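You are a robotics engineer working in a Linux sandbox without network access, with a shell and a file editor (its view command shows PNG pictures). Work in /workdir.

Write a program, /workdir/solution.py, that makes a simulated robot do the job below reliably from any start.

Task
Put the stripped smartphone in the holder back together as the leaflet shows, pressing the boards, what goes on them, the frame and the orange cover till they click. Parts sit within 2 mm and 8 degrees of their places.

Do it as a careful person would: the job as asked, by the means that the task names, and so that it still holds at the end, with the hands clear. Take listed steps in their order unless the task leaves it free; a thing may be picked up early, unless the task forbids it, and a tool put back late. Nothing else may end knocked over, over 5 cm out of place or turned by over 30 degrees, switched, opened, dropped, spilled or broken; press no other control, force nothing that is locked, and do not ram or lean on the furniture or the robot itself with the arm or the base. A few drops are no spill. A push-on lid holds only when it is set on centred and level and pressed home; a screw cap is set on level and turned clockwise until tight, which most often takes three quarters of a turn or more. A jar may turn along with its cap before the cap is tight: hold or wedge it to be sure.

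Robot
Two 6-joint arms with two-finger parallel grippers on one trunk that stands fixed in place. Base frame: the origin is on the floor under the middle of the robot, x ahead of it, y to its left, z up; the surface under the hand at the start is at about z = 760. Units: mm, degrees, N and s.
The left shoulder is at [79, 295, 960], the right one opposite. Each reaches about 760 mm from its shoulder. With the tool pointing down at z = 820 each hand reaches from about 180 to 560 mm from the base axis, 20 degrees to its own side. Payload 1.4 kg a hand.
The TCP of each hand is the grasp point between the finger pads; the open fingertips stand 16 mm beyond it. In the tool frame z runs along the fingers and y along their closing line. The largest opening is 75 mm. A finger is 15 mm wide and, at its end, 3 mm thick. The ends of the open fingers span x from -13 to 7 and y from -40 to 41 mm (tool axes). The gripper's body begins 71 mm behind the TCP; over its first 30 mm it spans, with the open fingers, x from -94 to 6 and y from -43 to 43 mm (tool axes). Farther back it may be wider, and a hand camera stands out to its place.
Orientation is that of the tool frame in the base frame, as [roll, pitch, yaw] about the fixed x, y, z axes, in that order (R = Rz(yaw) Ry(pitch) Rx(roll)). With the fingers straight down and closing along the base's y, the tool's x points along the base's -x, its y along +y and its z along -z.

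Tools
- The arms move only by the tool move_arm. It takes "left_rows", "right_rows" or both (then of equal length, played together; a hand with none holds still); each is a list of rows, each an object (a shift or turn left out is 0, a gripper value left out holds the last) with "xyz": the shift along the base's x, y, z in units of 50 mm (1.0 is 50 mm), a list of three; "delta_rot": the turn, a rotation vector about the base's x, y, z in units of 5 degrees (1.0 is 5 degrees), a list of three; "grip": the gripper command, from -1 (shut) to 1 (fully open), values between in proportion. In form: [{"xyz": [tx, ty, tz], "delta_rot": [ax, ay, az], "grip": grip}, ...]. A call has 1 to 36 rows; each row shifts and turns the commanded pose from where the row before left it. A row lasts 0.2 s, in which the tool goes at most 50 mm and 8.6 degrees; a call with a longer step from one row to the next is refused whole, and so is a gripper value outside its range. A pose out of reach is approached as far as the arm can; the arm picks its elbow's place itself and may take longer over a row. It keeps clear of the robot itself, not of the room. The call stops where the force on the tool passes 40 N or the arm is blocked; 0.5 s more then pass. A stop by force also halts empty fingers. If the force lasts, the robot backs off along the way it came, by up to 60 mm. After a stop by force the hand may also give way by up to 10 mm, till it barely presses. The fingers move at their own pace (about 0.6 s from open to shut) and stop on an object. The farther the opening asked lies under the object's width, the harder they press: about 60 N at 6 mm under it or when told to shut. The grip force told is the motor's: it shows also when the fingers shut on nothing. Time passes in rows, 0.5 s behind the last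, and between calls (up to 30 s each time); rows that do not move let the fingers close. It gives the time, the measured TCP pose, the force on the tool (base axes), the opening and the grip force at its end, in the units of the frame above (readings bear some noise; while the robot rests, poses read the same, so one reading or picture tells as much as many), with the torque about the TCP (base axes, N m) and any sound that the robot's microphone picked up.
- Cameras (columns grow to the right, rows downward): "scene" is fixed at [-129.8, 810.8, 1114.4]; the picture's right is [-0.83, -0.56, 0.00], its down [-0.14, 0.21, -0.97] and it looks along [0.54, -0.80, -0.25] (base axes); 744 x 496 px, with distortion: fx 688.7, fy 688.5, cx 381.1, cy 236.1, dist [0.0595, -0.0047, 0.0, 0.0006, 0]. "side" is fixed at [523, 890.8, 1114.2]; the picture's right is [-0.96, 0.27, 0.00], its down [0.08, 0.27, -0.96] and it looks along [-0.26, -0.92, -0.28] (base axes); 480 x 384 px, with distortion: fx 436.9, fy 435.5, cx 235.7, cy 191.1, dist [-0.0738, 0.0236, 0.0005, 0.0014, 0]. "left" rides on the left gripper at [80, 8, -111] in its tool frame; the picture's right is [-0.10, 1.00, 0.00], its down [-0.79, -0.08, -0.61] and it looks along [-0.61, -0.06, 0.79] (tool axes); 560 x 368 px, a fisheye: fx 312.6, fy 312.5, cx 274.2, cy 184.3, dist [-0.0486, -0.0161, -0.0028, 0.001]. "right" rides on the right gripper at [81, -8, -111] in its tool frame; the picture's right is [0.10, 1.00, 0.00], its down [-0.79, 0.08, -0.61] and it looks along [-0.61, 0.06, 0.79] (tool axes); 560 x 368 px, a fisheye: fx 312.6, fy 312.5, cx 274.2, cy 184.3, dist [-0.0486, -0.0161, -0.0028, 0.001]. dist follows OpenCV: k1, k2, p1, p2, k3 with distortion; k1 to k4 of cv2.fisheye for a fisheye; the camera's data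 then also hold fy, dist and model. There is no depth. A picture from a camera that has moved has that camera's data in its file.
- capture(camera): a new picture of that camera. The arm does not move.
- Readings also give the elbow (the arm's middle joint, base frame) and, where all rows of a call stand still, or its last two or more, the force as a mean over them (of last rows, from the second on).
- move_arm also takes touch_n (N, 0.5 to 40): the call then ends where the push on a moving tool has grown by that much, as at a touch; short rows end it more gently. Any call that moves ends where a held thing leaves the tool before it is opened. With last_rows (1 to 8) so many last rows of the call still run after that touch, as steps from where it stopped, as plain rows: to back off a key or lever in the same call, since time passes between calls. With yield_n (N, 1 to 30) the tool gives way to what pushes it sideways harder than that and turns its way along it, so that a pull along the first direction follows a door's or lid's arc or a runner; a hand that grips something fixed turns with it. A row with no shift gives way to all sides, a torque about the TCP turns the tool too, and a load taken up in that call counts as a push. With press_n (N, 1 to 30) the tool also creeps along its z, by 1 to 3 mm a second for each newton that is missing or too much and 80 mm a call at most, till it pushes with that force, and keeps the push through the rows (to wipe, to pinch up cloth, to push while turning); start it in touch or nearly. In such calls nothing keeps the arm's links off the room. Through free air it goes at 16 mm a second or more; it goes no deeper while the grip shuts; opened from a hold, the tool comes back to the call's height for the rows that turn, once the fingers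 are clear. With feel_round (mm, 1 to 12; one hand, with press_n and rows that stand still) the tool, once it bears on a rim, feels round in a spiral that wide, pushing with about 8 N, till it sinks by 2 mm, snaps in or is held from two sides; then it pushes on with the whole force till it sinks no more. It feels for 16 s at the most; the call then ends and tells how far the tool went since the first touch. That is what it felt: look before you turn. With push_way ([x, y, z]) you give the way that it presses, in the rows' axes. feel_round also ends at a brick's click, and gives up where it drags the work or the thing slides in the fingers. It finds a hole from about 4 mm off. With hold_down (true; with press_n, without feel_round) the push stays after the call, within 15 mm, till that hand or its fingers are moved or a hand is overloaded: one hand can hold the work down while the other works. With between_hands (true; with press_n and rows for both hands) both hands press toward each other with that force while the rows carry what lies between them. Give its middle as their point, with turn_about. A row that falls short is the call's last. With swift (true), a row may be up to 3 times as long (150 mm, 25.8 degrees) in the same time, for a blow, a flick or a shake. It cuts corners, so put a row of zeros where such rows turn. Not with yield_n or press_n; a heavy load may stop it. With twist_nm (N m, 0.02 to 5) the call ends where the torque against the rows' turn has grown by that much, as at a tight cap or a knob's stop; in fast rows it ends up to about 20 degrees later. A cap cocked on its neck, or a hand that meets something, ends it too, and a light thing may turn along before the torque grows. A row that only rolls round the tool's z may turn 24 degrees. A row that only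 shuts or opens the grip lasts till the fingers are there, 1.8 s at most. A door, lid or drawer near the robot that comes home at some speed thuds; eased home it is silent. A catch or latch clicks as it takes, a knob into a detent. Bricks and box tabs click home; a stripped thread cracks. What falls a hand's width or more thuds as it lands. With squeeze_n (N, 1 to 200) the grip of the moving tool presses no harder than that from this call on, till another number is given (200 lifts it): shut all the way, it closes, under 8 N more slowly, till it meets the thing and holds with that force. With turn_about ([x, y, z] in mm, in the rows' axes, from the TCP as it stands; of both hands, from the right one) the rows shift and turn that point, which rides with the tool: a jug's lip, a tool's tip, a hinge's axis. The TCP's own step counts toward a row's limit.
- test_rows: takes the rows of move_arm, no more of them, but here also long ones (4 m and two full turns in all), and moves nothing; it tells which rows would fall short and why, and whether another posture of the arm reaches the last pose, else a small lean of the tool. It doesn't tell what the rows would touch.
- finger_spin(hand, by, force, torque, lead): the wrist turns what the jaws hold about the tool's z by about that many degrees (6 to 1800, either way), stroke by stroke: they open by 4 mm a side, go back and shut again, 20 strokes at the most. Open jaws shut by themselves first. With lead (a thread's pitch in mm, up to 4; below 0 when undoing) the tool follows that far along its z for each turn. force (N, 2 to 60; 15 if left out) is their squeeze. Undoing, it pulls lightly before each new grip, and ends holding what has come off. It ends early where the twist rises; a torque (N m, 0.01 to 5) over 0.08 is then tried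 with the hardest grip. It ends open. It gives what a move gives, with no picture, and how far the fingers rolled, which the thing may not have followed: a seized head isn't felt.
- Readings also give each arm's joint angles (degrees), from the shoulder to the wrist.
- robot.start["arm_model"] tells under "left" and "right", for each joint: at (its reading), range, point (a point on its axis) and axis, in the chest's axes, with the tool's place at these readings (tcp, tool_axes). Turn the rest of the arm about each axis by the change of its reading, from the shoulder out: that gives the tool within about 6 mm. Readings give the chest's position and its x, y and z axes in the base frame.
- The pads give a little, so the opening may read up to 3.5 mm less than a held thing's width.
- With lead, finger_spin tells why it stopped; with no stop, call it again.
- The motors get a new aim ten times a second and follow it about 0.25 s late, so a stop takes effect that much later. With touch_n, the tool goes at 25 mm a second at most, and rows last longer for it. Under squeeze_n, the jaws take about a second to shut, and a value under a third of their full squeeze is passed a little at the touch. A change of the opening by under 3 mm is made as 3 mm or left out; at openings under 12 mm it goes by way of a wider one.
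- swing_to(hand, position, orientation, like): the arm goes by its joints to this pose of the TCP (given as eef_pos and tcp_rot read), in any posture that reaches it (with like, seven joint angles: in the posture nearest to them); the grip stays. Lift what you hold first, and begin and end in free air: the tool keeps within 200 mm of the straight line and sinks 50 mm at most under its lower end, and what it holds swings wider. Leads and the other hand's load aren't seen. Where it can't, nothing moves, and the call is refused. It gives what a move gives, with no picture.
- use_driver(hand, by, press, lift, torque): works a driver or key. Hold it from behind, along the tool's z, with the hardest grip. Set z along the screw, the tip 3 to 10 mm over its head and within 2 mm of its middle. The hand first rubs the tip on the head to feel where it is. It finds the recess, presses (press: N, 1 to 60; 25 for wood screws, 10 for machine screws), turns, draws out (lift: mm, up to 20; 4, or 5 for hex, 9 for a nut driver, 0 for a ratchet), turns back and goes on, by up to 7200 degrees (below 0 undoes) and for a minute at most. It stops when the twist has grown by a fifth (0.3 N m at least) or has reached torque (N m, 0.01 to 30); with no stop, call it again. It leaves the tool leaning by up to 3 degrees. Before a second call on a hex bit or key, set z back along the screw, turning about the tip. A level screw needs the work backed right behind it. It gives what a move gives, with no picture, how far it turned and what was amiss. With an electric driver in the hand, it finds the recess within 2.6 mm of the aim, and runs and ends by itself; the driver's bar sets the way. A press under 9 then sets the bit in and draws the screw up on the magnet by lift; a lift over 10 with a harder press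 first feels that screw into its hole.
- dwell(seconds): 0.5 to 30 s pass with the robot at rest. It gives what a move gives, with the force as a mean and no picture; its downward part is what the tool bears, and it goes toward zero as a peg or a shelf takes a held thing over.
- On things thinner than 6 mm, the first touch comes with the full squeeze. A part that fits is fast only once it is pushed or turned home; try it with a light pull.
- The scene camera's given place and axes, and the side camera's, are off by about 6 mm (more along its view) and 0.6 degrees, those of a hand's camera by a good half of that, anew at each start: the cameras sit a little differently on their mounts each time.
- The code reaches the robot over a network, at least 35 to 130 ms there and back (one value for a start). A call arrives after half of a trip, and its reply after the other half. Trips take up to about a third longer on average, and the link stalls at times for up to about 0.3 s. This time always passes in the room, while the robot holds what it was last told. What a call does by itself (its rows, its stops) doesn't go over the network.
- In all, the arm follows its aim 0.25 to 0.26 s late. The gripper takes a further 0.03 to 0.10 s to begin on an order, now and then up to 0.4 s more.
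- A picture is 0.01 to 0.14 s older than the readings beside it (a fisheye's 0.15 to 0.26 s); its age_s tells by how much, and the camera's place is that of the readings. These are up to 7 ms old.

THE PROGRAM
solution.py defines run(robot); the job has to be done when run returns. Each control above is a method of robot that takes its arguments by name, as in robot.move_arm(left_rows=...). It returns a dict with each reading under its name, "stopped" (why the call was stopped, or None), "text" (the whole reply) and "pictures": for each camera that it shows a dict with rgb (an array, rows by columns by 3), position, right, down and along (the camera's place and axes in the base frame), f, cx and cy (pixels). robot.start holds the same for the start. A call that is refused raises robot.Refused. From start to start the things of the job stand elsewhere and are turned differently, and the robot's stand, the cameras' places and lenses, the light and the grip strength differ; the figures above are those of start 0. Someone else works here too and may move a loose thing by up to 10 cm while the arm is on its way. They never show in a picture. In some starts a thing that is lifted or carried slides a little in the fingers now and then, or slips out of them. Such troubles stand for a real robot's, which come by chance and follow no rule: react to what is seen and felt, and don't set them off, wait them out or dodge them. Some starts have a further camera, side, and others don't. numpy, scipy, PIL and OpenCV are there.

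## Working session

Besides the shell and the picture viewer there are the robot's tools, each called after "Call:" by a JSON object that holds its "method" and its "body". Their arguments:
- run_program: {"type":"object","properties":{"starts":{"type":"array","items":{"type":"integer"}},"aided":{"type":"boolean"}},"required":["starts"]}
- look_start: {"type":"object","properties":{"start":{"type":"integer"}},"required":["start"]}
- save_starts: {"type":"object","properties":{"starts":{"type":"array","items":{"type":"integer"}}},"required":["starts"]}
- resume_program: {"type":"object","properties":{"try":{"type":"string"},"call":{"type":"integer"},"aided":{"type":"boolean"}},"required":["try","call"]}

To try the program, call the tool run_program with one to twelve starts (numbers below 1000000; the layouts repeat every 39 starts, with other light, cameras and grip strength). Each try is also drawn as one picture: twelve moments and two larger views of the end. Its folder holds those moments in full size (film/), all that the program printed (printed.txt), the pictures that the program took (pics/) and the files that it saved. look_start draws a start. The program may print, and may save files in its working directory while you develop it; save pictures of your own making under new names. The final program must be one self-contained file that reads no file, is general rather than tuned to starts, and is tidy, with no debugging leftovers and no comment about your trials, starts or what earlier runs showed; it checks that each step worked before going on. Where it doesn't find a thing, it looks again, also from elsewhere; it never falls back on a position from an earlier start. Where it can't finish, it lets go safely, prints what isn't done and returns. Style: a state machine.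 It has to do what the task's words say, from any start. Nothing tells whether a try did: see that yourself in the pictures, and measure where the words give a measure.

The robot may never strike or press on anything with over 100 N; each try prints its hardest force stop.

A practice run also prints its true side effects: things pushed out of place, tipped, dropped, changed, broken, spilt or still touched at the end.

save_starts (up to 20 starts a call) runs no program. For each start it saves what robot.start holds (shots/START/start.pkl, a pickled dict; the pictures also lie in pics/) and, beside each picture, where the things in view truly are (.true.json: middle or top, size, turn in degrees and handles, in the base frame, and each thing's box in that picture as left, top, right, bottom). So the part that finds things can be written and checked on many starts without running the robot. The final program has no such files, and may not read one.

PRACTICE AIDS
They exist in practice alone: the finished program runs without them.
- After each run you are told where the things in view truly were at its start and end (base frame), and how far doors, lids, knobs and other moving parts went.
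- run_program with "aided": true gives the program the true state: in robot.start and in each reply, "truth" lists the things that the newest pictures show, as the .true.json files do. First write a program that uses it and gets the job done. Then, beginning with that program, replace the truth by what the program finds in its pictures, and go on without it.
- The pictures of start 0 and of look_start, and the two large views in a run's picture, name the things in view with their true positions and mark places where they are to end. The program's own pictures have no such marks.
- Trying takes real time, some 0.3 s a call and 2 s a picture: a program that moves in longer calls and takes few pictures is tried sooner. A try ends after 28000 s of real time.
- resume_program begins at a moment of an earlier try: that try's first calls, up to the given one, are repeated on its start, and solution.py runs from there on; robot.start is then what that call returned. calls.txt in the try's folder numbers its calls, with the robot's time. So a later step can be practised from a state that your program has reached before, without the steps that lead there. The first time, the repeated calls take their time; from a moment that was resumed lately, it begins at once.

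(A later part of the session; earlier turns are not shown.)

```bash
cd /workdir; cat dev/src/70_job*
```

```text
# ---------------------------------------------------------------- the job

class State(enum.Enum):
    CALIBRATE, SURVEY, NEXT, EXAMINE, PLAN, PICK, LAY_DOWN, INSERT, CHECK, PRESS, RECOVER, FINISH, DONE = range(13)


SQUEEZE = 45
NUDGES = np.array([(0, 0, 0), (2, 0, 0), (-2, 0, 0), (0, 2, 0), (0, -2, 0), (2, 2, 0), (2, -2, 0), (-2, 2, 0), (-2, -2, 0)], float)
DRAG_LOAD = 4.0
MOST_SETBACKS = 12
SURVEY_STOPS = (((-90, 0, 0, 0), (-70, 110, 0, -10), (-70, 250, 15, -10), (-150, 260, 0, -15), (-150, 100, -20, -15),
                 (-40, 30, -30, 20)),
                ((-150, 20, 20, -10), (-20, 80, -45, 0), (10, 190, -20, 5), (-20, 310, 20, 0), (-130, 330, 30, -10),
                 (-160, 180, 0, -20)))      # the left hand's x, y, bearing and lean


class Job:
    """The state machine: each state is a method that returns the next one."""

    def __init__(self, robot):
        self.robot, self.bench = robot, Bench()
        self.arms = [Arm(robot, name) for name in ("left", "right")]
        self.planners, self.setbacks = {}, Counter()
        self.part = self.hold = None
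        self.held = None        # the part's pose in the hand
        self.examined = False       # whether the part's lie has been seen from near by
        self.lost_at = None     # where to look first for a part whose place is unknown
        self.shunned = []
        self.surveys = 0
        self.views = []

    def run(self):
        state = State.CALIBRATE
        while state is not State.DONE:
            log(f"== {state.name} {self.part and self.part.name} t {self.robot.t} cpu {time.process_time():.0f}")  # dev
            try:
                state = getattr(self, state.name.lower())()
            except (Trouble, self.robot.Refused) as trouble:
                log("TROUBLE", trouble, self.arm.reply["stopped"])  # dev
                state = self.setback(State.RECOVER) if state is not State.FINISH else State.DONE
        left = [part.name for part in self.bench.parts if part not in self.bench.seated]
        print("Not done: " + ", ".join(left) if left else "The phone is assembled.")

    def setback(self, then):
        self.setbacks[self.part] += 1
        return then if self.setbacks[self.part] <= MOST_SETBACKS else State.FINISH

    @property
    def planner(self):
        if self.part not in self.planners:
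            self.planners[self.part] = Planner(self.bench, self.arms, self.part)
        return self.planners[self.part]

    @property
    def due(self):
        return next((part for part in self.bench.parts if part not in self.bench.seated), None)

    # -- looking

    def use(self, arm):
        if arm is not self.arm:
            self.arm.park()
        self.arm = arm
        return arm

    def look(self):
        cargo = [apply(self.held, self.part.corners)] if self.arm.gripped else []
        view = self.arm.locate(self.arm.capture(), BENCH_EDGES, cargo)
        keep(view, self)  # dev
        return view

    def look_round(self, point, views, count):
        """Adds pictures of a point from other sides till there are so many."""
        def cost(option):
            effort, arm, _, sight = option
            nearest = max((sight @ unit(view.eye - point) for view in views), default=0)
            return effort + 3 * (arm is not self.arm) + 0.15 * max(0, 38 - math.acos(min(nearest, 1)) / DEG)

        while len(views) < count:
            options = viewpoints(self.arms, point, 31 if over_holder(point, 45) else 14)
            if not options:
                raise Trouble("there is nowhere to look from")
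            _, arm, q, _ = min(options, key=cost)
            self.use(arm).travel(q, FULL_OPENING)
            views = views + [self.look()]
        return views

    def others(self, parts):
        return [KNOB_CORNERS] + [silhouette(part, placed) for part, placed in self.bench.poses.items() if part not in parts]

    def spot(self, views, expected, reach):
        """The part's pose, if it lies as expected and within reach of there."""
        part, middle = self.part, apply(expected, self.part.middle)
        if over_holder(middle):
            nudges = [(x, y, 0) for x, y in itertools.product((-2, 0, 2), repeat=2)]
            fit = best_fit(views, part, expected, certainty((2, 2, 0.4), (2, 2, 5)), nudges)
            log("  spot on holder", fit.share, fit.resemblance, tw(inverse(expected) @ fit.pose))  # dev
            return fit.pose if fit.share > 0.3 else None
        plans = plans_about(views, part, middle, reach, self.others([part]))
        swings = np.linspace(-1, 1, 5) * min(16, 2 * reach)
        find = plans and search(plans, part, middle, reach, swings, expected, apply(expected, part.corners)[:, 2].min())
        log("  spot", find and find.score, find and tw(inverse(expected) @ find.pose))  # dev
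        return fit_lying(views, part, find.pose) if find and find.score > 0.3 else None

    def fit_held(self, views, slide, rise):
        """Refines the part's pose in the fingers, where it may have slid and risen by about so much."""
        closing, up = self.held[1, :3], (self.arm.hand @ self.held)[2, :3]
        along = unit(np.cross(closing, up))
        axes = np.array([along, closing, np.cross(along, closing)])
        to_axes = np.kron(np.eye(2), axes)
        information = to_axes.T @ certainty((slide, 0.3, rise), (0.6, 1.5, 0.8)) @ to_axes
        nudges = np.outer((0, 1.3, -1.3, 2.6, -2.6), axes[2]) if rise > 0.5 else np.zeros((1, 3))
        fit = best_fit([self.arm.inside(view) for view in views], self.part, self.held, information, nudges)
        log(f"  held share {fit.share:.2f} like {fit.resemblance:.2f}", tw(inverse(self.held) @ fit.pose))  # dev
        self.held = fit.pose
        views[-1].part = views[-1].hand @ self.held  # dev
        return fit

    def settle_held(self, view, point, low, high):
        """Moves the held part along the line of sight, on which a picture says least, till a point of it is between two heights."""
        there = apply(view.hand @ self.held, point)
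        sight = unit(there - view.eye)
        change = np.clip(there[2], low, high) - there[2]
        self.held = inverse(view.hand) @ shift(*(sight * np.clip(change / sight[2], -3, 3))) @ view.hand @ self.held
        if change: log("  settled", change)  # dev

    def tour(self, arm, stops):
        """Pictures over an arm's side of the bench, with the fingers at several openings."""
        views = []
        for x, y, bearing, lean in stops:
            postures = (arm.reach(hand_pose((x, y * arm.side, 100), bearing * arm.side, lean + more)) for more in (0, 10, 20, 30))
            q = next((q for q in postures if q is not None), None)
            if q is not None:
                self.use(arm).travel(q, (70, 20, 45)[len(views) % 3])
                views.append(arm.capture())
        return views

    # -- states: finding things

    def calibrate(self):
        """Finds the mat, and learns how each hand and its camera truly stand."""
        pictures = self.robot.start["pictures"]
        height = min(apply(arm.reading, TIP)[2] for arm in self.arms) * 0 + 766
        mat = find_mat([View(picture) for picture in pictures.values()], height)
        for arm in self.arms[::-1]:
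            arm.base = inverse(mat)
            arm.park()
        for arm in self.arms:
            views = self.tour(arm, SURVEY_STOPS[0])
            arm.find_mount(views)
            self.views += [arm.locate(view, BENCH_EDGES) for view in views]
        for view in self.views: keep(view, self)  # dev
        return State.SURVEY

    def survey(self):
        """Looks for all loose parts over the whole bench."""
        bench = self.bench
        if self.surveys:
            self.views = [arm.locate(view, BENCH_EDGES) for arm in sorted(self.arms, key=lambda arm: arm is not self.arm)
                          for view in self.tour(arm, SURVEY_STOPS[self.surveys % 2])]
            for view in self.views: keep(view, self)  # dev
        self.surveys += 1
        loose = [part for part in bench.parts if part not in bench.seated]
        found = take_stock(self.views, loose, [HOLDER_CORNERS] + self.others(loose), self.shunned)
        for part in loose:
            if part in found:
                log(f"  found {part.name} {found[part].score:.2f} {found[part].level}", tw(found[part].pose))  # dev
                bench.note(part, found[part].pose)
        self.lost_at, self.examined = None, False
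        return State.NEXT

    def next(self):
        if self.part is not self.due:
            self.part, self.examined = self.due, False
        if self.part is None:
            return State.FINISH
        return State.PLAN if self.part in self.bench.poses else self.setback(State.SURVEY)

    def examine(self):
        """Looks at the part from near by, or for it round where it was last."""
        part, bench = self.part, self.bench
        point = apply(bench.poses[part], part.middle) if part in bench.poses else self.lost_at
        views = self.look_round(point, [], 2)
        find = take_stock(views, [part], self.others([part]), self.shunned).get(part)
        bench.poses.pop(part, None)
        if not find:
            return self.setback(State.SURVEY)
        placed = fit_lying(views, part, find.pose)
        log(f"  examined {find.score:.2f} {find.level}", tw(placed))  # dev
        middle = apply(placed, part.middle)
        self.examined = np.linalg.norm(middle - point) < 30
        views[-1].part = placed  # dev
        bench.note(part, placed)
        return State.PLAN if self.examined else self.setback(State.PLAN)

    def plan(self):
        """Chooses the next move of the part or, if it is hemmed in, of a neighbour."""
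        part, bench = self.part, self.bench
        placed = bench.poses[part]
        if not self.examined and placed[2, 2] < math.cos(1.5 * DEG):
            return State.EXAMINE
        self.hold = self.planner.next_move(aside=part is not self.due)
        if self.hold:
            log("  hold", self.hold.kind, round(self.hold.cost, 1), self.hold.grasp.grip.middle, self.hold.settled is not None and tw(self.hold.settled))  # dev
            return State.PICK
        gaps = {other: gap_to(apply(placed, part.skirt), [(there, other.blocks)]) + 5 * self.setbacks[other]
                for other, there in bench.poses.items() if other is not part and other not in bench.seated}
        if part is self.due and min(gaps.values(), default=math.inf) < 20:
            self.setbacks[part] += 1
            self.part, self.examined = min(gaps, key=gaps.get), False
            return self.setback(State.PLAN)
        return self.setback(State.EXAMINE if part is self.due else State.NEXT)

    # -- states: moving things

    def pick(self):
        part, hold = self.part, self.hold
        arm, grasp, placed = self.use(hold.arm), hold.grasp, hold.turned
        arm.travel(arm.joints_for(shift(z=HOVER) @ placed @ grasp.hand), hold.opening)
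        views = [self.look()]
        placed = self.spot(views, placed, 8)
        if placed is None:
            return self.setback(State.EXAMINE)
        self.bench.poses[part] = placed
        if self.planner.pick_cost(hold, placed)[0] == math.inf:
            return self.setback(State.PLAN)
        top = apply(placed, part.corners)[:, 2].max()
        rise = top + 2.5 - apply(placed @ grasp.hand, tip_corners(hold.opening))[:, 2].min()
        arm.servo(shift(z=rise) @ placed @ grasp.hand, (1.5, 1.5, 2), 1.5)
        placed = self.refine(placed)
        for attempt in range(4):
            arm.servo(shift(z=0.15 * attempt) @ placed @ grasp.hand, (1.2, 1.2, 0.45), 1.2)
            placed = self.bench.poses[part] = self.refine(placed)
            log("  at grasp", arm.count, tw(inverse(placed @ grasp.hand) @ arm.hand), arm.q / DEG)  # dev
            if not self.shut_on(placed):
                self.planner.blame(hold)
                return self.setback(State.RECOVER)
            standing_out = apply(inverse(self.held), tip_corners(grasp.grip.width))[:, 2].min()
            log("  shut", arm.opening - grasp.grip.width, "out", standing_out, grasp.grip.floor)  # dev
            if hold.laid is not None or standing_out > grasp.grip.floor - 1.2 - 0.15 * attempt or attempt == 3:
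                break
            placed = shift(*(arm.hand @ self.held)[:2, 3] - placed[:2, 3]) @ placed
            arm.grip(hold.opening, 10)     # it has ridden up between the fingers
        del self.bench.poses[part]
        arm.lift(HOVER)
        return State.INSERT if hold.laid is None else State.LAY_DOWN

    def refine(self, placed):
        """The part's pose from a new picture, given one that is nearly right."""
        view = self.look()
        fit = best_fit([view], self.part, placed, lying(placed, 0.03, 0.05 if lies_flat(placed) else 2), 0.6 * NUDGES[:5])
        log(f"  near share {fit.share:.2f} like {fit.resemblance:.2f}", tw(inverse(placed) @ fit.pose))  # dev
        view.part = fit.pose  # dev
        return fit.pose

    def shut_on(self, placed):
        """Shuts the fingers on the part and sees how it sits in them; tells whether they hold it."""
        arm, grasp = self.arm, self.hold.grasp
        self.held = inverse(grasp.hand)
        self.held[[0, 2], 3] = (inverse(arm.hand) @ placed)[[0, 2], 3]
        arm.clicked = False
        arm.grip(0, SQUEEZE)
        if arm.reply["stopped"] or arm.squeeze < 12 or not -3.6 < arm.opening - grasp.grip.width < 1.2:
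            log("  missed", arm.opening - grasp.grip.width, arm.squeeze, arm.reply["stopped"])  # dev
            arm.grip(self.hold.opening, 10)
            return False
        arm.gripped = arm.opening
        self.fit_held([self.look()], 0.15, 1.5)
        return True

    def let_go(self, spare):
        """Eases off, opens by a little and rises; gives the part's pose as it was let go."""
        arm, width = self.arm, self.hold.grasp.grip.width
        arm.bear([-1.5 * UP], self.held[:3, 3])
        placed = arm.hand @ self.held
        arm.grip(min(width + spare, FULL_OPENING), 10)
        log("  opened", arm.opening - width)  # dev
        arm.lift(18)
        return placed

    def lay_down(self):
        part, hold, arm = self.part, self.hold, self.arm
        if hold.laid is None:
            self.hold = hold = self.planner.lay_down([replace(hold, cost=0.0)])
            if hold is None:
                raise Trouble("there is no room to lay the part down")
        hand = hold.laid @ hold.grasp.hand
        arm.travel(arm.joints_for(shift(z=HOVER) @ hand))
        self.look()
        arm.servo(shift(z=6) @ hand, (3, 3, 2), 2)
        arm.land(apply(arm.hand @ self.held, part.corners)[:, 2].min(), 1.0)
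        middle = apply(self.let_go(hold.opening - hold.grasp.grip.width), part.middle)
        self.bench.poses[part] = resting(part, hold.settled, middle, 0.0)
        self.examined = hold.grasp.laying is None or abs(hold.grasp.lean) < 45
        return State.NEXT

    def land_corner(self, corner, wanted, accept):
        """Sets a point of the held part down over its seat; gives by how much it is off, if that is accepted."""
        part, arm, goal = self.part, self.arm, self.bench.seat(self.part)
        bias = np.zeros(2)
        arm.servo(shift(z=part.rim + 4.5) @ goal @ wanted @ inverse(self.held), (1.5, 1.5, 2), 1.2, apply(self.held, corner))
        self.views = self.views[-1:] + [self.look()]
        self.fit_held(self.views, 0.6, 0.6)
        for _ in range(3):
            point = apply(self.held, corner)
            arm.servo(goal @ shift(*bias, part.rim + 1.6) @ wanted @ inverse(self.held), (0.7, 0.7, 1.1),
                      np.clip(30 / part.radius, 0.35, 1), point)
            hover = apply(inverse(goal) @ arm.hand, point) - apply(wanted, corner)  # dev
            arm.land(apply(inverse(goal) @ arm.hand, point)[2], part.rim + 0.5, point)
            view = self.look()
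            self.settle_held(view, corner, goal[2, 3] - 0.3, math.inf)
            placed = view.part = inverse(goal) @ view.hand @ self.held
            miss = apply(placed, corner) - apply(wanted, corner)
            view.part = goal @ placed  # dev
            log("  landed", arm.count, hover, "->", miss, f"yaw {heading(placed):.1f}")  # dev
            if accept(miss[:2], heading(placed)):
                return miss[:2]
            bias -= 0.5 * np.clip(miss[:2], -2, 2)
            arm.lift(part.rim + 2.5 - miss[2])
        return None

    def drag(self, point, way, room, first):
        """Draws a point of the hand along x and y in turn, this far to a wall each; tells whether the walls held it."""
        arm, axes = self.arm, self.bench.seat(self.part)[:3, :3]
        start, pull = apply(arm.hand, point), np.array([0, 0, -DRAG_LOAD])
        arm.bear([axes @ pull], point)
        for axis in (first, 1 - first):
            trace = []  # dev
            for force in (1.8, 2.6, 3.4, 4.2, 5.0, 5.8):
                pull[axis] = way[axis] * force
                arm.bear([axes @ pull], point)
                beyond = way * (axes.T @ (apply(arm.hand, point) - start))[:2] - room
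                trace.append(beyond[axis])  # dev
                if beyond.max() > 5.5 or beyond.min() < -room.max() - 4:
                    log("  slid", axis, np.array(trace), beyond)  # dev
                    return False
                if beyond[axis] > 0.5 * force + 0.3:
                    break
            log("  dragged", axis, np.array(trace))  # dev
            pull[axis] = way[axis] * 2.0
        arm.bear([axes @ pull], point)
        return True

    def seek(self, way, first):
        """One try at getting the held part into its seat; tells whether it seems to be in."""
        part, arm, goal = self.part, self.arm, self.bench.seat(self.part)
        inward, short = way * part.guide.value, np.abs(shortfall(part))
        if part.guide is Guide.NOTHING:
            return self.land_corner(np.zeros(3), np.eye(4), lambda miss, yaw: np.abs(miss).max() < 1.3
                                    and abs(yaw) * DEG * part.radius < 0.7) is not None
        corner = np.array([*way * part.half, 0])
        miss = self.land_corner(corner, entry(part, way), lambda miss, _: np.all((inward * miss < short - 0.6) & (inward * miss > -2.6)))
        point = apply(self.held, corner)
        if miss is None or not self.drag(point, inward, short - inward * miss, first):
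            return False
        view = self.look()
        view.part = view.hand @ self.held  # dev
        off = (apply(inverse(goal) @ view.hand, point) - corner) * [*inward, 1]
        log("  cornered", way, off, f"yaw {heading(inverse(goal) @ view.hand @ self.held):.1f}")  # dev
        if off[:2].min() < -1.5 or off[:2].max() > 2.2:
            return False
        level = pose(goal[:3, :3], apply(arm.hand, point) - goal[:3, :3] @ corner - 0.5 * UP) @ inverse(self.held)
        stops = arm.line(level, point)
        arm.bear([goal[:3, :3] @ [*2.5 * inward, -6]] * len(stops), point, stops)
        arm.bear([goal[:3, :3] @ [*2.5 * inward, -6], -6 * UP], self.held[:3, 3])
        view = self.look()
        view.part = view.hand @ self.held  # dev
        off = to_twist(inverse(goal) @ view.hand @ self.held)
        log("  level", tw(inverse(goal) @ view.hand @ self.held))  # dev
        return arm.clicked or np.abs(off[:2]).max() < 2.0

    def push_home(self, point):
        """Presses ever harder till it clicks."""
        for forces in ((10, 14, 18, 21, 24), (27, 30, 33)):
            if not self.arm.clicked:
                try:
                    self.arm.bear([-force * UP for force in forces], point)
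                except Trouble as trouble:      # the arm takes a firm push for being blocked, and eases off
                    if isinstance(trouble, Dropped):
                        raise
                    return
                log("  pressed", self.arm.force, self.arm.clicked, apply(self.arm.hand, point) - self.bench.seat(self.part)[:3, 3])  # dev

    def insert(self):
        part, hold, arm, goal = self.part, self.hold, self.arm, self.bench.seat(self.part)
        arm.travel(arm.joints_for(shift(z=part.rim + 10) @ goal @ hold.grasp.hand))
        self.views = [self.look()]
        log("  q", arm.q / DEG)  # dev
        for attempt in range(5):
            first = attempt % 2 if part.guide is Guide.POCKET else 0
            if self.seek(hold.ways[attempt % len(hold.ways)], first) or arm.clicked:
                if part.clicks:
                    self.push_home(self.held[:3, 3])
                if arm.clicked or not part.clicks or attempt:
                    self.bench.poses[part] = self.let_go(2.5)
                    return State.CHECK
            arm.lift(part.rim + 5)
        self.planner.blame(hold)
        return self.setback(State.LAY_DOWN)

    def check(self):
        """Sees how the part lies after it was let go over its seat."""
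        part, arm, goal = self.part, self.arm, self.bench.seat(self.part)
        if not arm.clicked or DEV_CHECK:  # dev
         if True:  # dev
            arm.grip(min(self.hold.grasp.grip.width + 40, FULL_OPENING), SQUEEZE)
            self.views = self.look_round(apply(goal, part.middle), [self.look()], 2)
            nudges = [(x, y, 0) for x, y in itertools.product((-2, 0, 2), repeat=2)] + [(0, 0, 2)]
            fit = best_fit(self.views, part, goal, certainty(1.5, 6), nudges)
            off = np.abs(to_twist(inverse(goal) @ fit.pose))
            log(f"  check share {fit.share:.2f} like {fit.resemblance:.2f}", tw(inverse(goal) @ fit.pose))  # dev
            for view in self.views: view.part = fit.pose  # dev
            self.bench.poses[part] = fit.pose
            if arm.clicked: pass  # dev
            elif part.clicks and off[:2].max() < 1.8 and self.setbacks[part] % 2 == 0:
                return State.PRESS
            elif part.clicks or off[:2].max() > 1.6 or off[2] > 1.2 or off[3:5].max() > 7 * DEG:
                self.examined = True
                self.planner.blame(self.hold)
                return self.setback(State.PLAN if fit.share > 0.35 else State.EXAMINE)
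        self.bench.poses[part] = goal
        self.bench.seated.append(part)
        return State.NEXT

    def press(self):
        """Presses the part home with the fingertips."""
        part = self.part
        option = self.planner.press_pose(self.bench.seat(part))
        if option:
            arm, hand, point = option
            self.use(arm).travel(arm.joints_for(shift(z=8) @ hand), part.press_opening)
            self.look()
            arm.servo(shift(z=3.5) @ hand, (1, 1, 1.2), 1, point)
            arm.clicked = False
            arm.land(apply(arm.hand, point)[2] - apply(hand, point)[2], 2.5, point)
            self.push_home(point)
            arm.lift(18)
        return State.CHECK if self.arm.clicked else self.setback(State.CHECK)

    def recover(self):
        """Gets the hand free after something went wrong."""
        part, arm = self.part, self.arm
        if arm.gripped and arm.clicked:
            self.let_go(2.5)
            return State.CHECK
        if part and part not in self.bench.poses:
            self.lost_at = apply(arm.hand, TIP) * [1, 1, 0]
        if apply(arm.hand, TIP)[2] < 45:
            arm.lift(15)
        if arm.gripped:
            self.planner.blame(self.hold)
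            self.hold = replace(self.hold, laid=None)
            return State.LAY_DOWN
        return State.EXAMINE if part else State.CALIBRATE

    def finish(self):
        """Lets go of whatever is held, low over the bench, and clears the hands away."""
        arm = self.arm
        if arm.gripped:
            self.lay_down()
        arm.park()
        return State.DONE


def run(robot):
    Job(robot).run()
```

```bash
cd /workdir; cat dev/aid.py dev/lg dev/pre.py; cat solution.py; ls runs | tail -14; dev/lg 026_start12 | head -150
```

```text
"""dev: Job with a chosen subset of parts and true poses in place of the first survey"""
from pre import *
from t_plan import true_pose
import traceback
class Aided(Job):
    only=None;cheat=True;limit=2400
    @property
    def due(s):
        if s.robot.t>s.limit: return None
        return next((p for p in s.bench.parts if p not in s.bench.seated and (s.only is None or p.name.split()[0] in s.only)),None)
    def survey(s):
        if s.surveys or not s.cheat: return Job.survey(s)
        s.surveys=1;TR=truth(devrun.startno())
        for p in s.bench.parts:
            q,tilt=true_pose(p,TR)
            if tilt>60: q=resting(p,q@turn('x',90 if tilt<130 else 180),q[:2,3],q[2,3])
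            elif tilt>2: q=resting(p,q,q[:2,3],None)
            s.bench.note(p,q)
        return State.NEXT
def go(robot,**kw):
    job=Aided(devrun.Rec(robot));job.__dict__.update(kw)
    try: job.run()
    except Exception: P(traceback.format_exc());print('CRASH',traceback.format_exc()[-300:])
    P('END t',job.robot.t,'cpu',time.process_time(),'setbacks',{p and p.name:n for p,n in job.setbacks.items() if n});flush()
#!/bin/bash
# lg RUN [from-regex] [lines]
sed -n "/${2:-CALIB}/,\$p" /workdir/runs/$1/log.txt | grep -v "== NEXT" | sed 's/ cpu [0-9]*//; s/  */ /g; s/\[ /[/g' | head -${3:-400}
import sys; sys.path.insert(0,'/workdir/dev')
import devrun,pickle,time
from truth import truth
S=devrun.load(); globals().update({k:v for k,v in S.__dict__.items() if not k.startswith('__')})
np.set_printoptions(precision=2,suppress=True,linewidth=200)
_f={}
def P(*a):
    if 'log' not in _f: _f['log']=open('log.txt','w')
    print(*[round(x,2) if isinstance(x,float) else x for x in a],file=_f['log'],flush=True)
def tw(m): return to_twist(m)*[1,1,1,57.3,57.3,57.3]
OUT=[]
def flush(n=0):
    if 'v' not in _f: _f['v']=open('views2.pkl','wb')
    while len(OUT)>n: v=OUT.pop(0);pickle.dump({k:x for k,x in v.__dict__.items() if k not in('tints','fit','free')}|{'free':np.packbits(v.free),'share':v.fit.share,'matched':v.fit.matched},_f['v'])
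    _f['v'].flush()
def keep(v,job):
    v.tag=(job.arm.name,job.part and job.part.name);v.n=getattr(v,'n',job.robot.n);v.held=job.held if job.arm.gripped else None;v.mount=job.arm.mount;OUT.append(v);flush(3)
    if v.fit.share<.45: P('  (bench share',v.fit.share,v.fit.matched,'call',v.n,')')
S.log,S.keep,S.tw,S.time,S.DEV_CHECK=P,keep,tw,time,False
def loadviews(run):
    f=open(f'/workdir/runs/{run}/views2.pkl','rb');out=[]
    while True:
        try: d=pickle.load(f)
        except EOFError: return out
        v=View.__new__(View);v.__dict__.update(d);v.free=np.unpackbits(v.free).reshape(v.rgb.shape[:2])>0;out.append(v)
import sys; sys.path.insert(0,'/workdir/dev')
import aid
def run(robot):
    aid.S.DEV_CHECK=True
    s=aid.devrun.startno()%39
    A='headphone selfie earpiece vibration charging loudspeaker';B='logic sim shield wide main battery link'
    aid.go(robot,only=(B if s in(11,26,29,20,12,19) else A).split(),limit=560)
025_start5
025_start9
026_start11
026_start12
026_start14
026_start15
026_start18
026_start19
026_start20
026_start24
026_start26
026_start29
026_start3
026_start38
== CALIBRATE None t 0
== SURVEY None t 39.1
== PLAN logic board t 39.1
 hold ('left', 0, 90, -3) -3.6 (0, 0.1) False
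== PICK logic board t 39.1
 spot 1.45 [0. 0. -0. 0. 0. 0.]
 near share 0.52 like 0.59 [0.07 0.23 0. 0. -0. 0.24]
 near share 0.53 like 0.59 [0.04 -0.19 0.01 0. -0. -0.04]
 at grasp 7 [1.65 0.09 0.49 0.08 0.2 0.11] [6.31 68.64 50.66 55.87 59.73 93.16]
 held share 0.51 like 0.60 [0.21 -0.13 1.81 2.14 -0.11 0.05]
 shut -1.0 out 1.63 3.0
 near share 0.54 like 0.59 [-0.03 0.37 0.01 0. -0. -0.08]
 at grasp 7 [1.31 0.46 0.8 -0.34 0.01 -0.11] [6.2 69.53 48.77 57.38 59.92 93.02]
 held share 0.55 like 0.60 [0.16 -0.23 0.97 1.39 0.1 0.15]
 shut -0.7 out 1.98 3.0
== INSERT logic board t 77.8
 q [17.58 65.94 51.21 52.57 61.13 106.21]
 held share 0.51 like 0.64 [-0.04 -0.07 0.48 0.12 0.2 0.03]
 landed 4 [-0.27 -0.12 2.97] -> [1.22 -1.55 0.58] yaw -0.0
 dragged 0 [-1.97 0.53 1.16 3.3 ]
 dragged 1 [-1.5 -1. -0.17 0.66 3.33]
 cornered [-1. 1.] [-0.05 0.15 0.68] yaw -0.2
 level [-0.11 0.11 1.49 -0.23 -0.2 0.1 ]
 opened 2.5
== CHECK logic board t 110.3
 check share 0.63 like 0.69 [0.34 -0.07 -0.1 0.22 0.01 -0.35]
== PLAN sim reader t 118.3
 hold ('left', 1, 0, 4) -0.2 (0, 0) False
== PICK sim reader t 118.3
 spot 0.96 [2.18 0.44 0. 0. 0. 0. ]
 near share 0.94 like 0.81 [0.27 -0.17 0. -0. -0. -0.79]
 near share 0.93 like 0.80 [-0.07 -0.11 0. -0. -0.01 0.71]
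 at grasp 4 [-1.32 0.1 0.44 0.16 0.08 0.35] [47.21 35.76 106.18 8.84 116.1 36.15]
 held share 0.93 like 0.71 [-0. -0.19 1.82 0.78 -1.88 -0.53]
 shut -1.1 out 0.64 2.1
 near share 0.93 like 0.79 [0.32 -0.22 0. -0. -0. -0.42]
 at grasp 4 [0.83 0.36 -0.78 -0.1 0.27 -0.22] [47.29 35.59 106.47 8.99 116.12 36.62]
 held share 0.83 like 0.72 [-0.02 -0.24 1.59 -0.58 -1.32 0.44]
 shut -1.1 out 0.58 2.1
 near share 0.91 like 0.80 [0.55 0.02 0. -0. -0.01 1.16]
 at grasp 0 [1.38 0.74 -1.12 0.69 0.31 0.75] [47.25 35.59 106.53 9. 116.05 36.56]
 held share 0.86 like 0.71 [-0.02 -0.35 0.75 0.24 -1.9 -0.12]
 shut -1.5 out 1.44 2.1
== INSERT sim reader t 151.2
 q [33.84 56.28 61.69 27.89 110. 24.17]
 held share 0.81 like 0.62 [-0.28 -0.05 -0. 0.06 1.31 -0.2 ]
 landed 4 [0.29 0.02 3.9 ] -> [1.62 -1.11 1.59] yaw 0.1
 dragged 0 [-0.17 0.13 0.66 1.5 3.09]
 dragged 1 [-0.76 0.6 1.75 4.78]
 cornered [-1. -1.] [2.75 1.66 -0.2 ] yaw -0.8
 held share 0.79 like 0.62 [-0.17 0. 0.06 -0.19 0.51 0.08]
 settled 0.51
 landed 10 [-1.1 0.68 3.41] -> [0.1 0.14 -0.3 ] yaw -0.4
 dragged 1 [-0.7 -0.27 0.26 1.01 1.56 3.88]
 slid 0 [-2.95 -1.33 4.26] [4.26 9.36]
 held share 0.78 like 0.62 [-0.05 0.06 0. -0.08 0.52 0.14]
 landed 6 [0.09 -0.15 2.96] -> [-2.36 0.31 1.04] yaw 0.3
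 landed 2 [0.6 -0.74 3.77] -> [3.43 -1.44 2.55] yaw 0.4
 landed 3 [-0.29 1.04 2.37] -> [0.28 1.29 0.19] yaw 0.4
 dragged 0 [-0.04 0.29 0.58 1. 1.96 2.88]
 dragged 1 [0.56 1.29 2.02]
 cornered [-1. 1.] [-2.02 -0.25 0.03] yaw 0.3
 held share 0.81 like 0.61 [-0.13 0.03 0.04 0.14 -0.13 -0.08]
 landed 4 [-0.53 -0.33 2.89] -> [1.22 -1.77 -0.17] yaw 0.1
 dragged 1 [2.41]
 dragged 0 [0.54 0.88 1.93 2.97]
 cornered [1. -1.] [1.85 0.59 -0.28] yaw 0.2
 level [2.32 -0.92 0.53 1.02 -0.32 0.25]
 held share 0.82 like 0.63 [-0.12 0.02 0.06 -0.05 -0.04 0.02]
 settled 0.08
 landed 2 [-0.49 -0.42 3.62] -> [-0.8 0.19 -0.3 ] yaw -0.2
 dragged 0 [0.67 1.11 1.57 2.13 2.35 3.13]
 dragged 1 [0.08 0.94 1.45 5.21]
 cornered [-1. -1.] [1.02 1.77 1.07] yaw -0.8
 level [0.81 -0.71 0.74 0.96 -0.87 0.57]
 opened 2.7
== CHECK sim reader t 306.1
 check share 0.92 like 0.79 [-0.09 -0.03 1.46 0.51 0.11 -0.2 ]
== PRESS sim reader t 312.1
== CHECK sim reader t 328.4
 check share 0.89 like 0.78 [0.07 -0.35 0.2 0.22 0.56 -2.42]
== PLAN shield can t 334.3
 hold ('left', 1, 0, 3) -0.7 (0, 0) False
== PICK shield can t 334.3
 spot 2.86 [0. 0.7 0. 0. 0. 0. ]
 near share 0.95 like 0.91 [0.32 0.9 0. -0. -0.01 0.16]
 near share 0.96 like 0.92 [-0.05 -0.05 0. 0. -0.01 0.28]
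 at grasp 5 [-0.39 -0.57 0.75 0.29 0.09 0.31] [30.61 25.47 121.57 5.8 104.57 23.39]
 held share 0.64 like 0.68 [-0.01 0.02 0.91 -0.09 -0.93 0.06]
 shut -0.75 out 0.71 2.1
 near share 0.96 like 0.91 [-0.65 -1.09 -0. 0. -0.01 0.32]
 at grasp 3 [-1. 1.47 0.84 0.13 -0.01 0.23] [30.81 25.39 121.54 6.1 104.88 23.88]
 (bench share 0.45 168.84 call 295 )
 held share 0.53 like 0.82 [0.01 -0.05 0.65 0.01 0.37 0.07]
 shut -1.15 out 1.22 2.1
== INSERT shield can t 367.3
 q [33.67 57.52 56.54 39.19 105.59 26.33]
 held share 0.56 like 0.82 [0.03 0.16 0.05 -0.13 0.32 -0.06]
 landed 3 [0.31 -0.2 3.91] -> [3.43 -1.71 0.51] yaw 0.5
 landed 8 [-0.2 0.49 3.98] -> [1.03 1.36 0.79] yaw 0.7
 dragged 0 [-0.71 0.02 1.7 2. 3.1 ]
 dragged 1 [0.65 1.93]
 cornered [-1. 1.] [-0.4 0.27 0.52] yaw 0.3
 level [0.44 -0.49 0.97 -1.31 -0.27 -0.01]
 pressed [-0.2 -1.4 22.1] False [-7.21 0.44 -9.56]
 held share 0.49 like 0.89 [0.31 0.01 0.69 -0.45 -0.77 0.41]
 settled 0.13
 landed 5 [0.6 0.05 2.79] -> [0.35 -0.17 -0.3 ] yaw -0.1
 dragged 1 [1.09 1.71]
 dragged 0 [0.6 1.03 1.52 2.06 3.33]
 cornered [-1. -1.] [-1. -1.08 -0.56] yaw -1.0
 level [0.36 1.31 0.49 1.07 -0.92 -0.06]
 pressed [-1.6 1.1 22.4] False [-6.94 2.42 -9.74]
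 opened -0.45
== CHECK shield can t 444.6
 check share 0.49 like 0.20 [-1.61 0.79 -0.05 1.33 -2.63 0.45]
== PLAN wide camera t 451.8
 hold ('left', 1, 0, 3) -1.4 (0, 0) False
== PICK wide camera t 451.8
 spot 2.07 [1.48 0.83 0. 0. 0. 0. ]
 near share 0.69 like 0.77 [1.01 0.04 0. 0. -0. 1.88]
 (bench share 0.43 169.48 call 386 )
 near share 0.42 like 0.60 [0.73 0.39 0. 0. 0. 14.49]
 at grasp 8 [1.11 -1.44 -0.63 7.91 0.43 12.73] [-3.88 38.41 101.9 10.79 79.21 -22.92]
 held share 0.56 like 0.73 [-0.01 -0.18 0.61 0.13 -1.01 -0.05]
 shut -1.2 out 2.16 2.8
== INSERT wide camera t 480.0
 q [30.77 60.55 50.14 41.42 104.45 23.43]
 held share 0.58 like 0.65 [0.03 -0.07 0.02 -0.01 0.2 0.04]
 settled 3.21
 landed 5 [0.56 -0.22 3.89] -> [-3.22 1.63 -2.35] yaw 0.7
 (bench share 0.44 175.45 call 407 )
 settled 2.18
 landed 2 [1.13 -1.06 4.02] -> [-2.02 -0.05 -1.33] yaw 0.8
 settled 1.46
 landed 5 [2.08 -0.79 3.43] -> [-1.32 0.48 -0.58] yaw 0.6
 dragged 0 [1.69]
 dragged 1 [-0.9 -0.08 1. 2.37 3.76]
 cornered [-1. 1.] [-0.1 1.84 -0.72] yaw 0.4
 level [1.15 5.17 -1.14 -0.32 0.15 0.53]
 held share 0.62 like 0.58 [-0.42 0.06 -0.4 -0.08 0.6 0.01]
 settled 0.65
 landed 10 [0.54 -0.67 3.7 ] -> [-0.67 -0.89 -0.3 ] yaw -0.4
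 dragged 1 [0.86 1.68]
 dragged 0 [0.6 1.05 1.57 2.72]
 cornered [-1. -1.] [1.54 0.98 -0.31] yaw -0.5
 level [-1.58 -3.29 -1.02 0.65 -0.85 -0.16]
 held share 0.61 like 0.57 [-0.21 0.03 0.05 0.05 0.19 -0.07]
 landed 2 [-0.54 0.19 2.69] -> [0.33 0.05 1.24] yaw -0.5
 slid 0 [-0.4 1.18 11.51] [11.51 -2.84]
```

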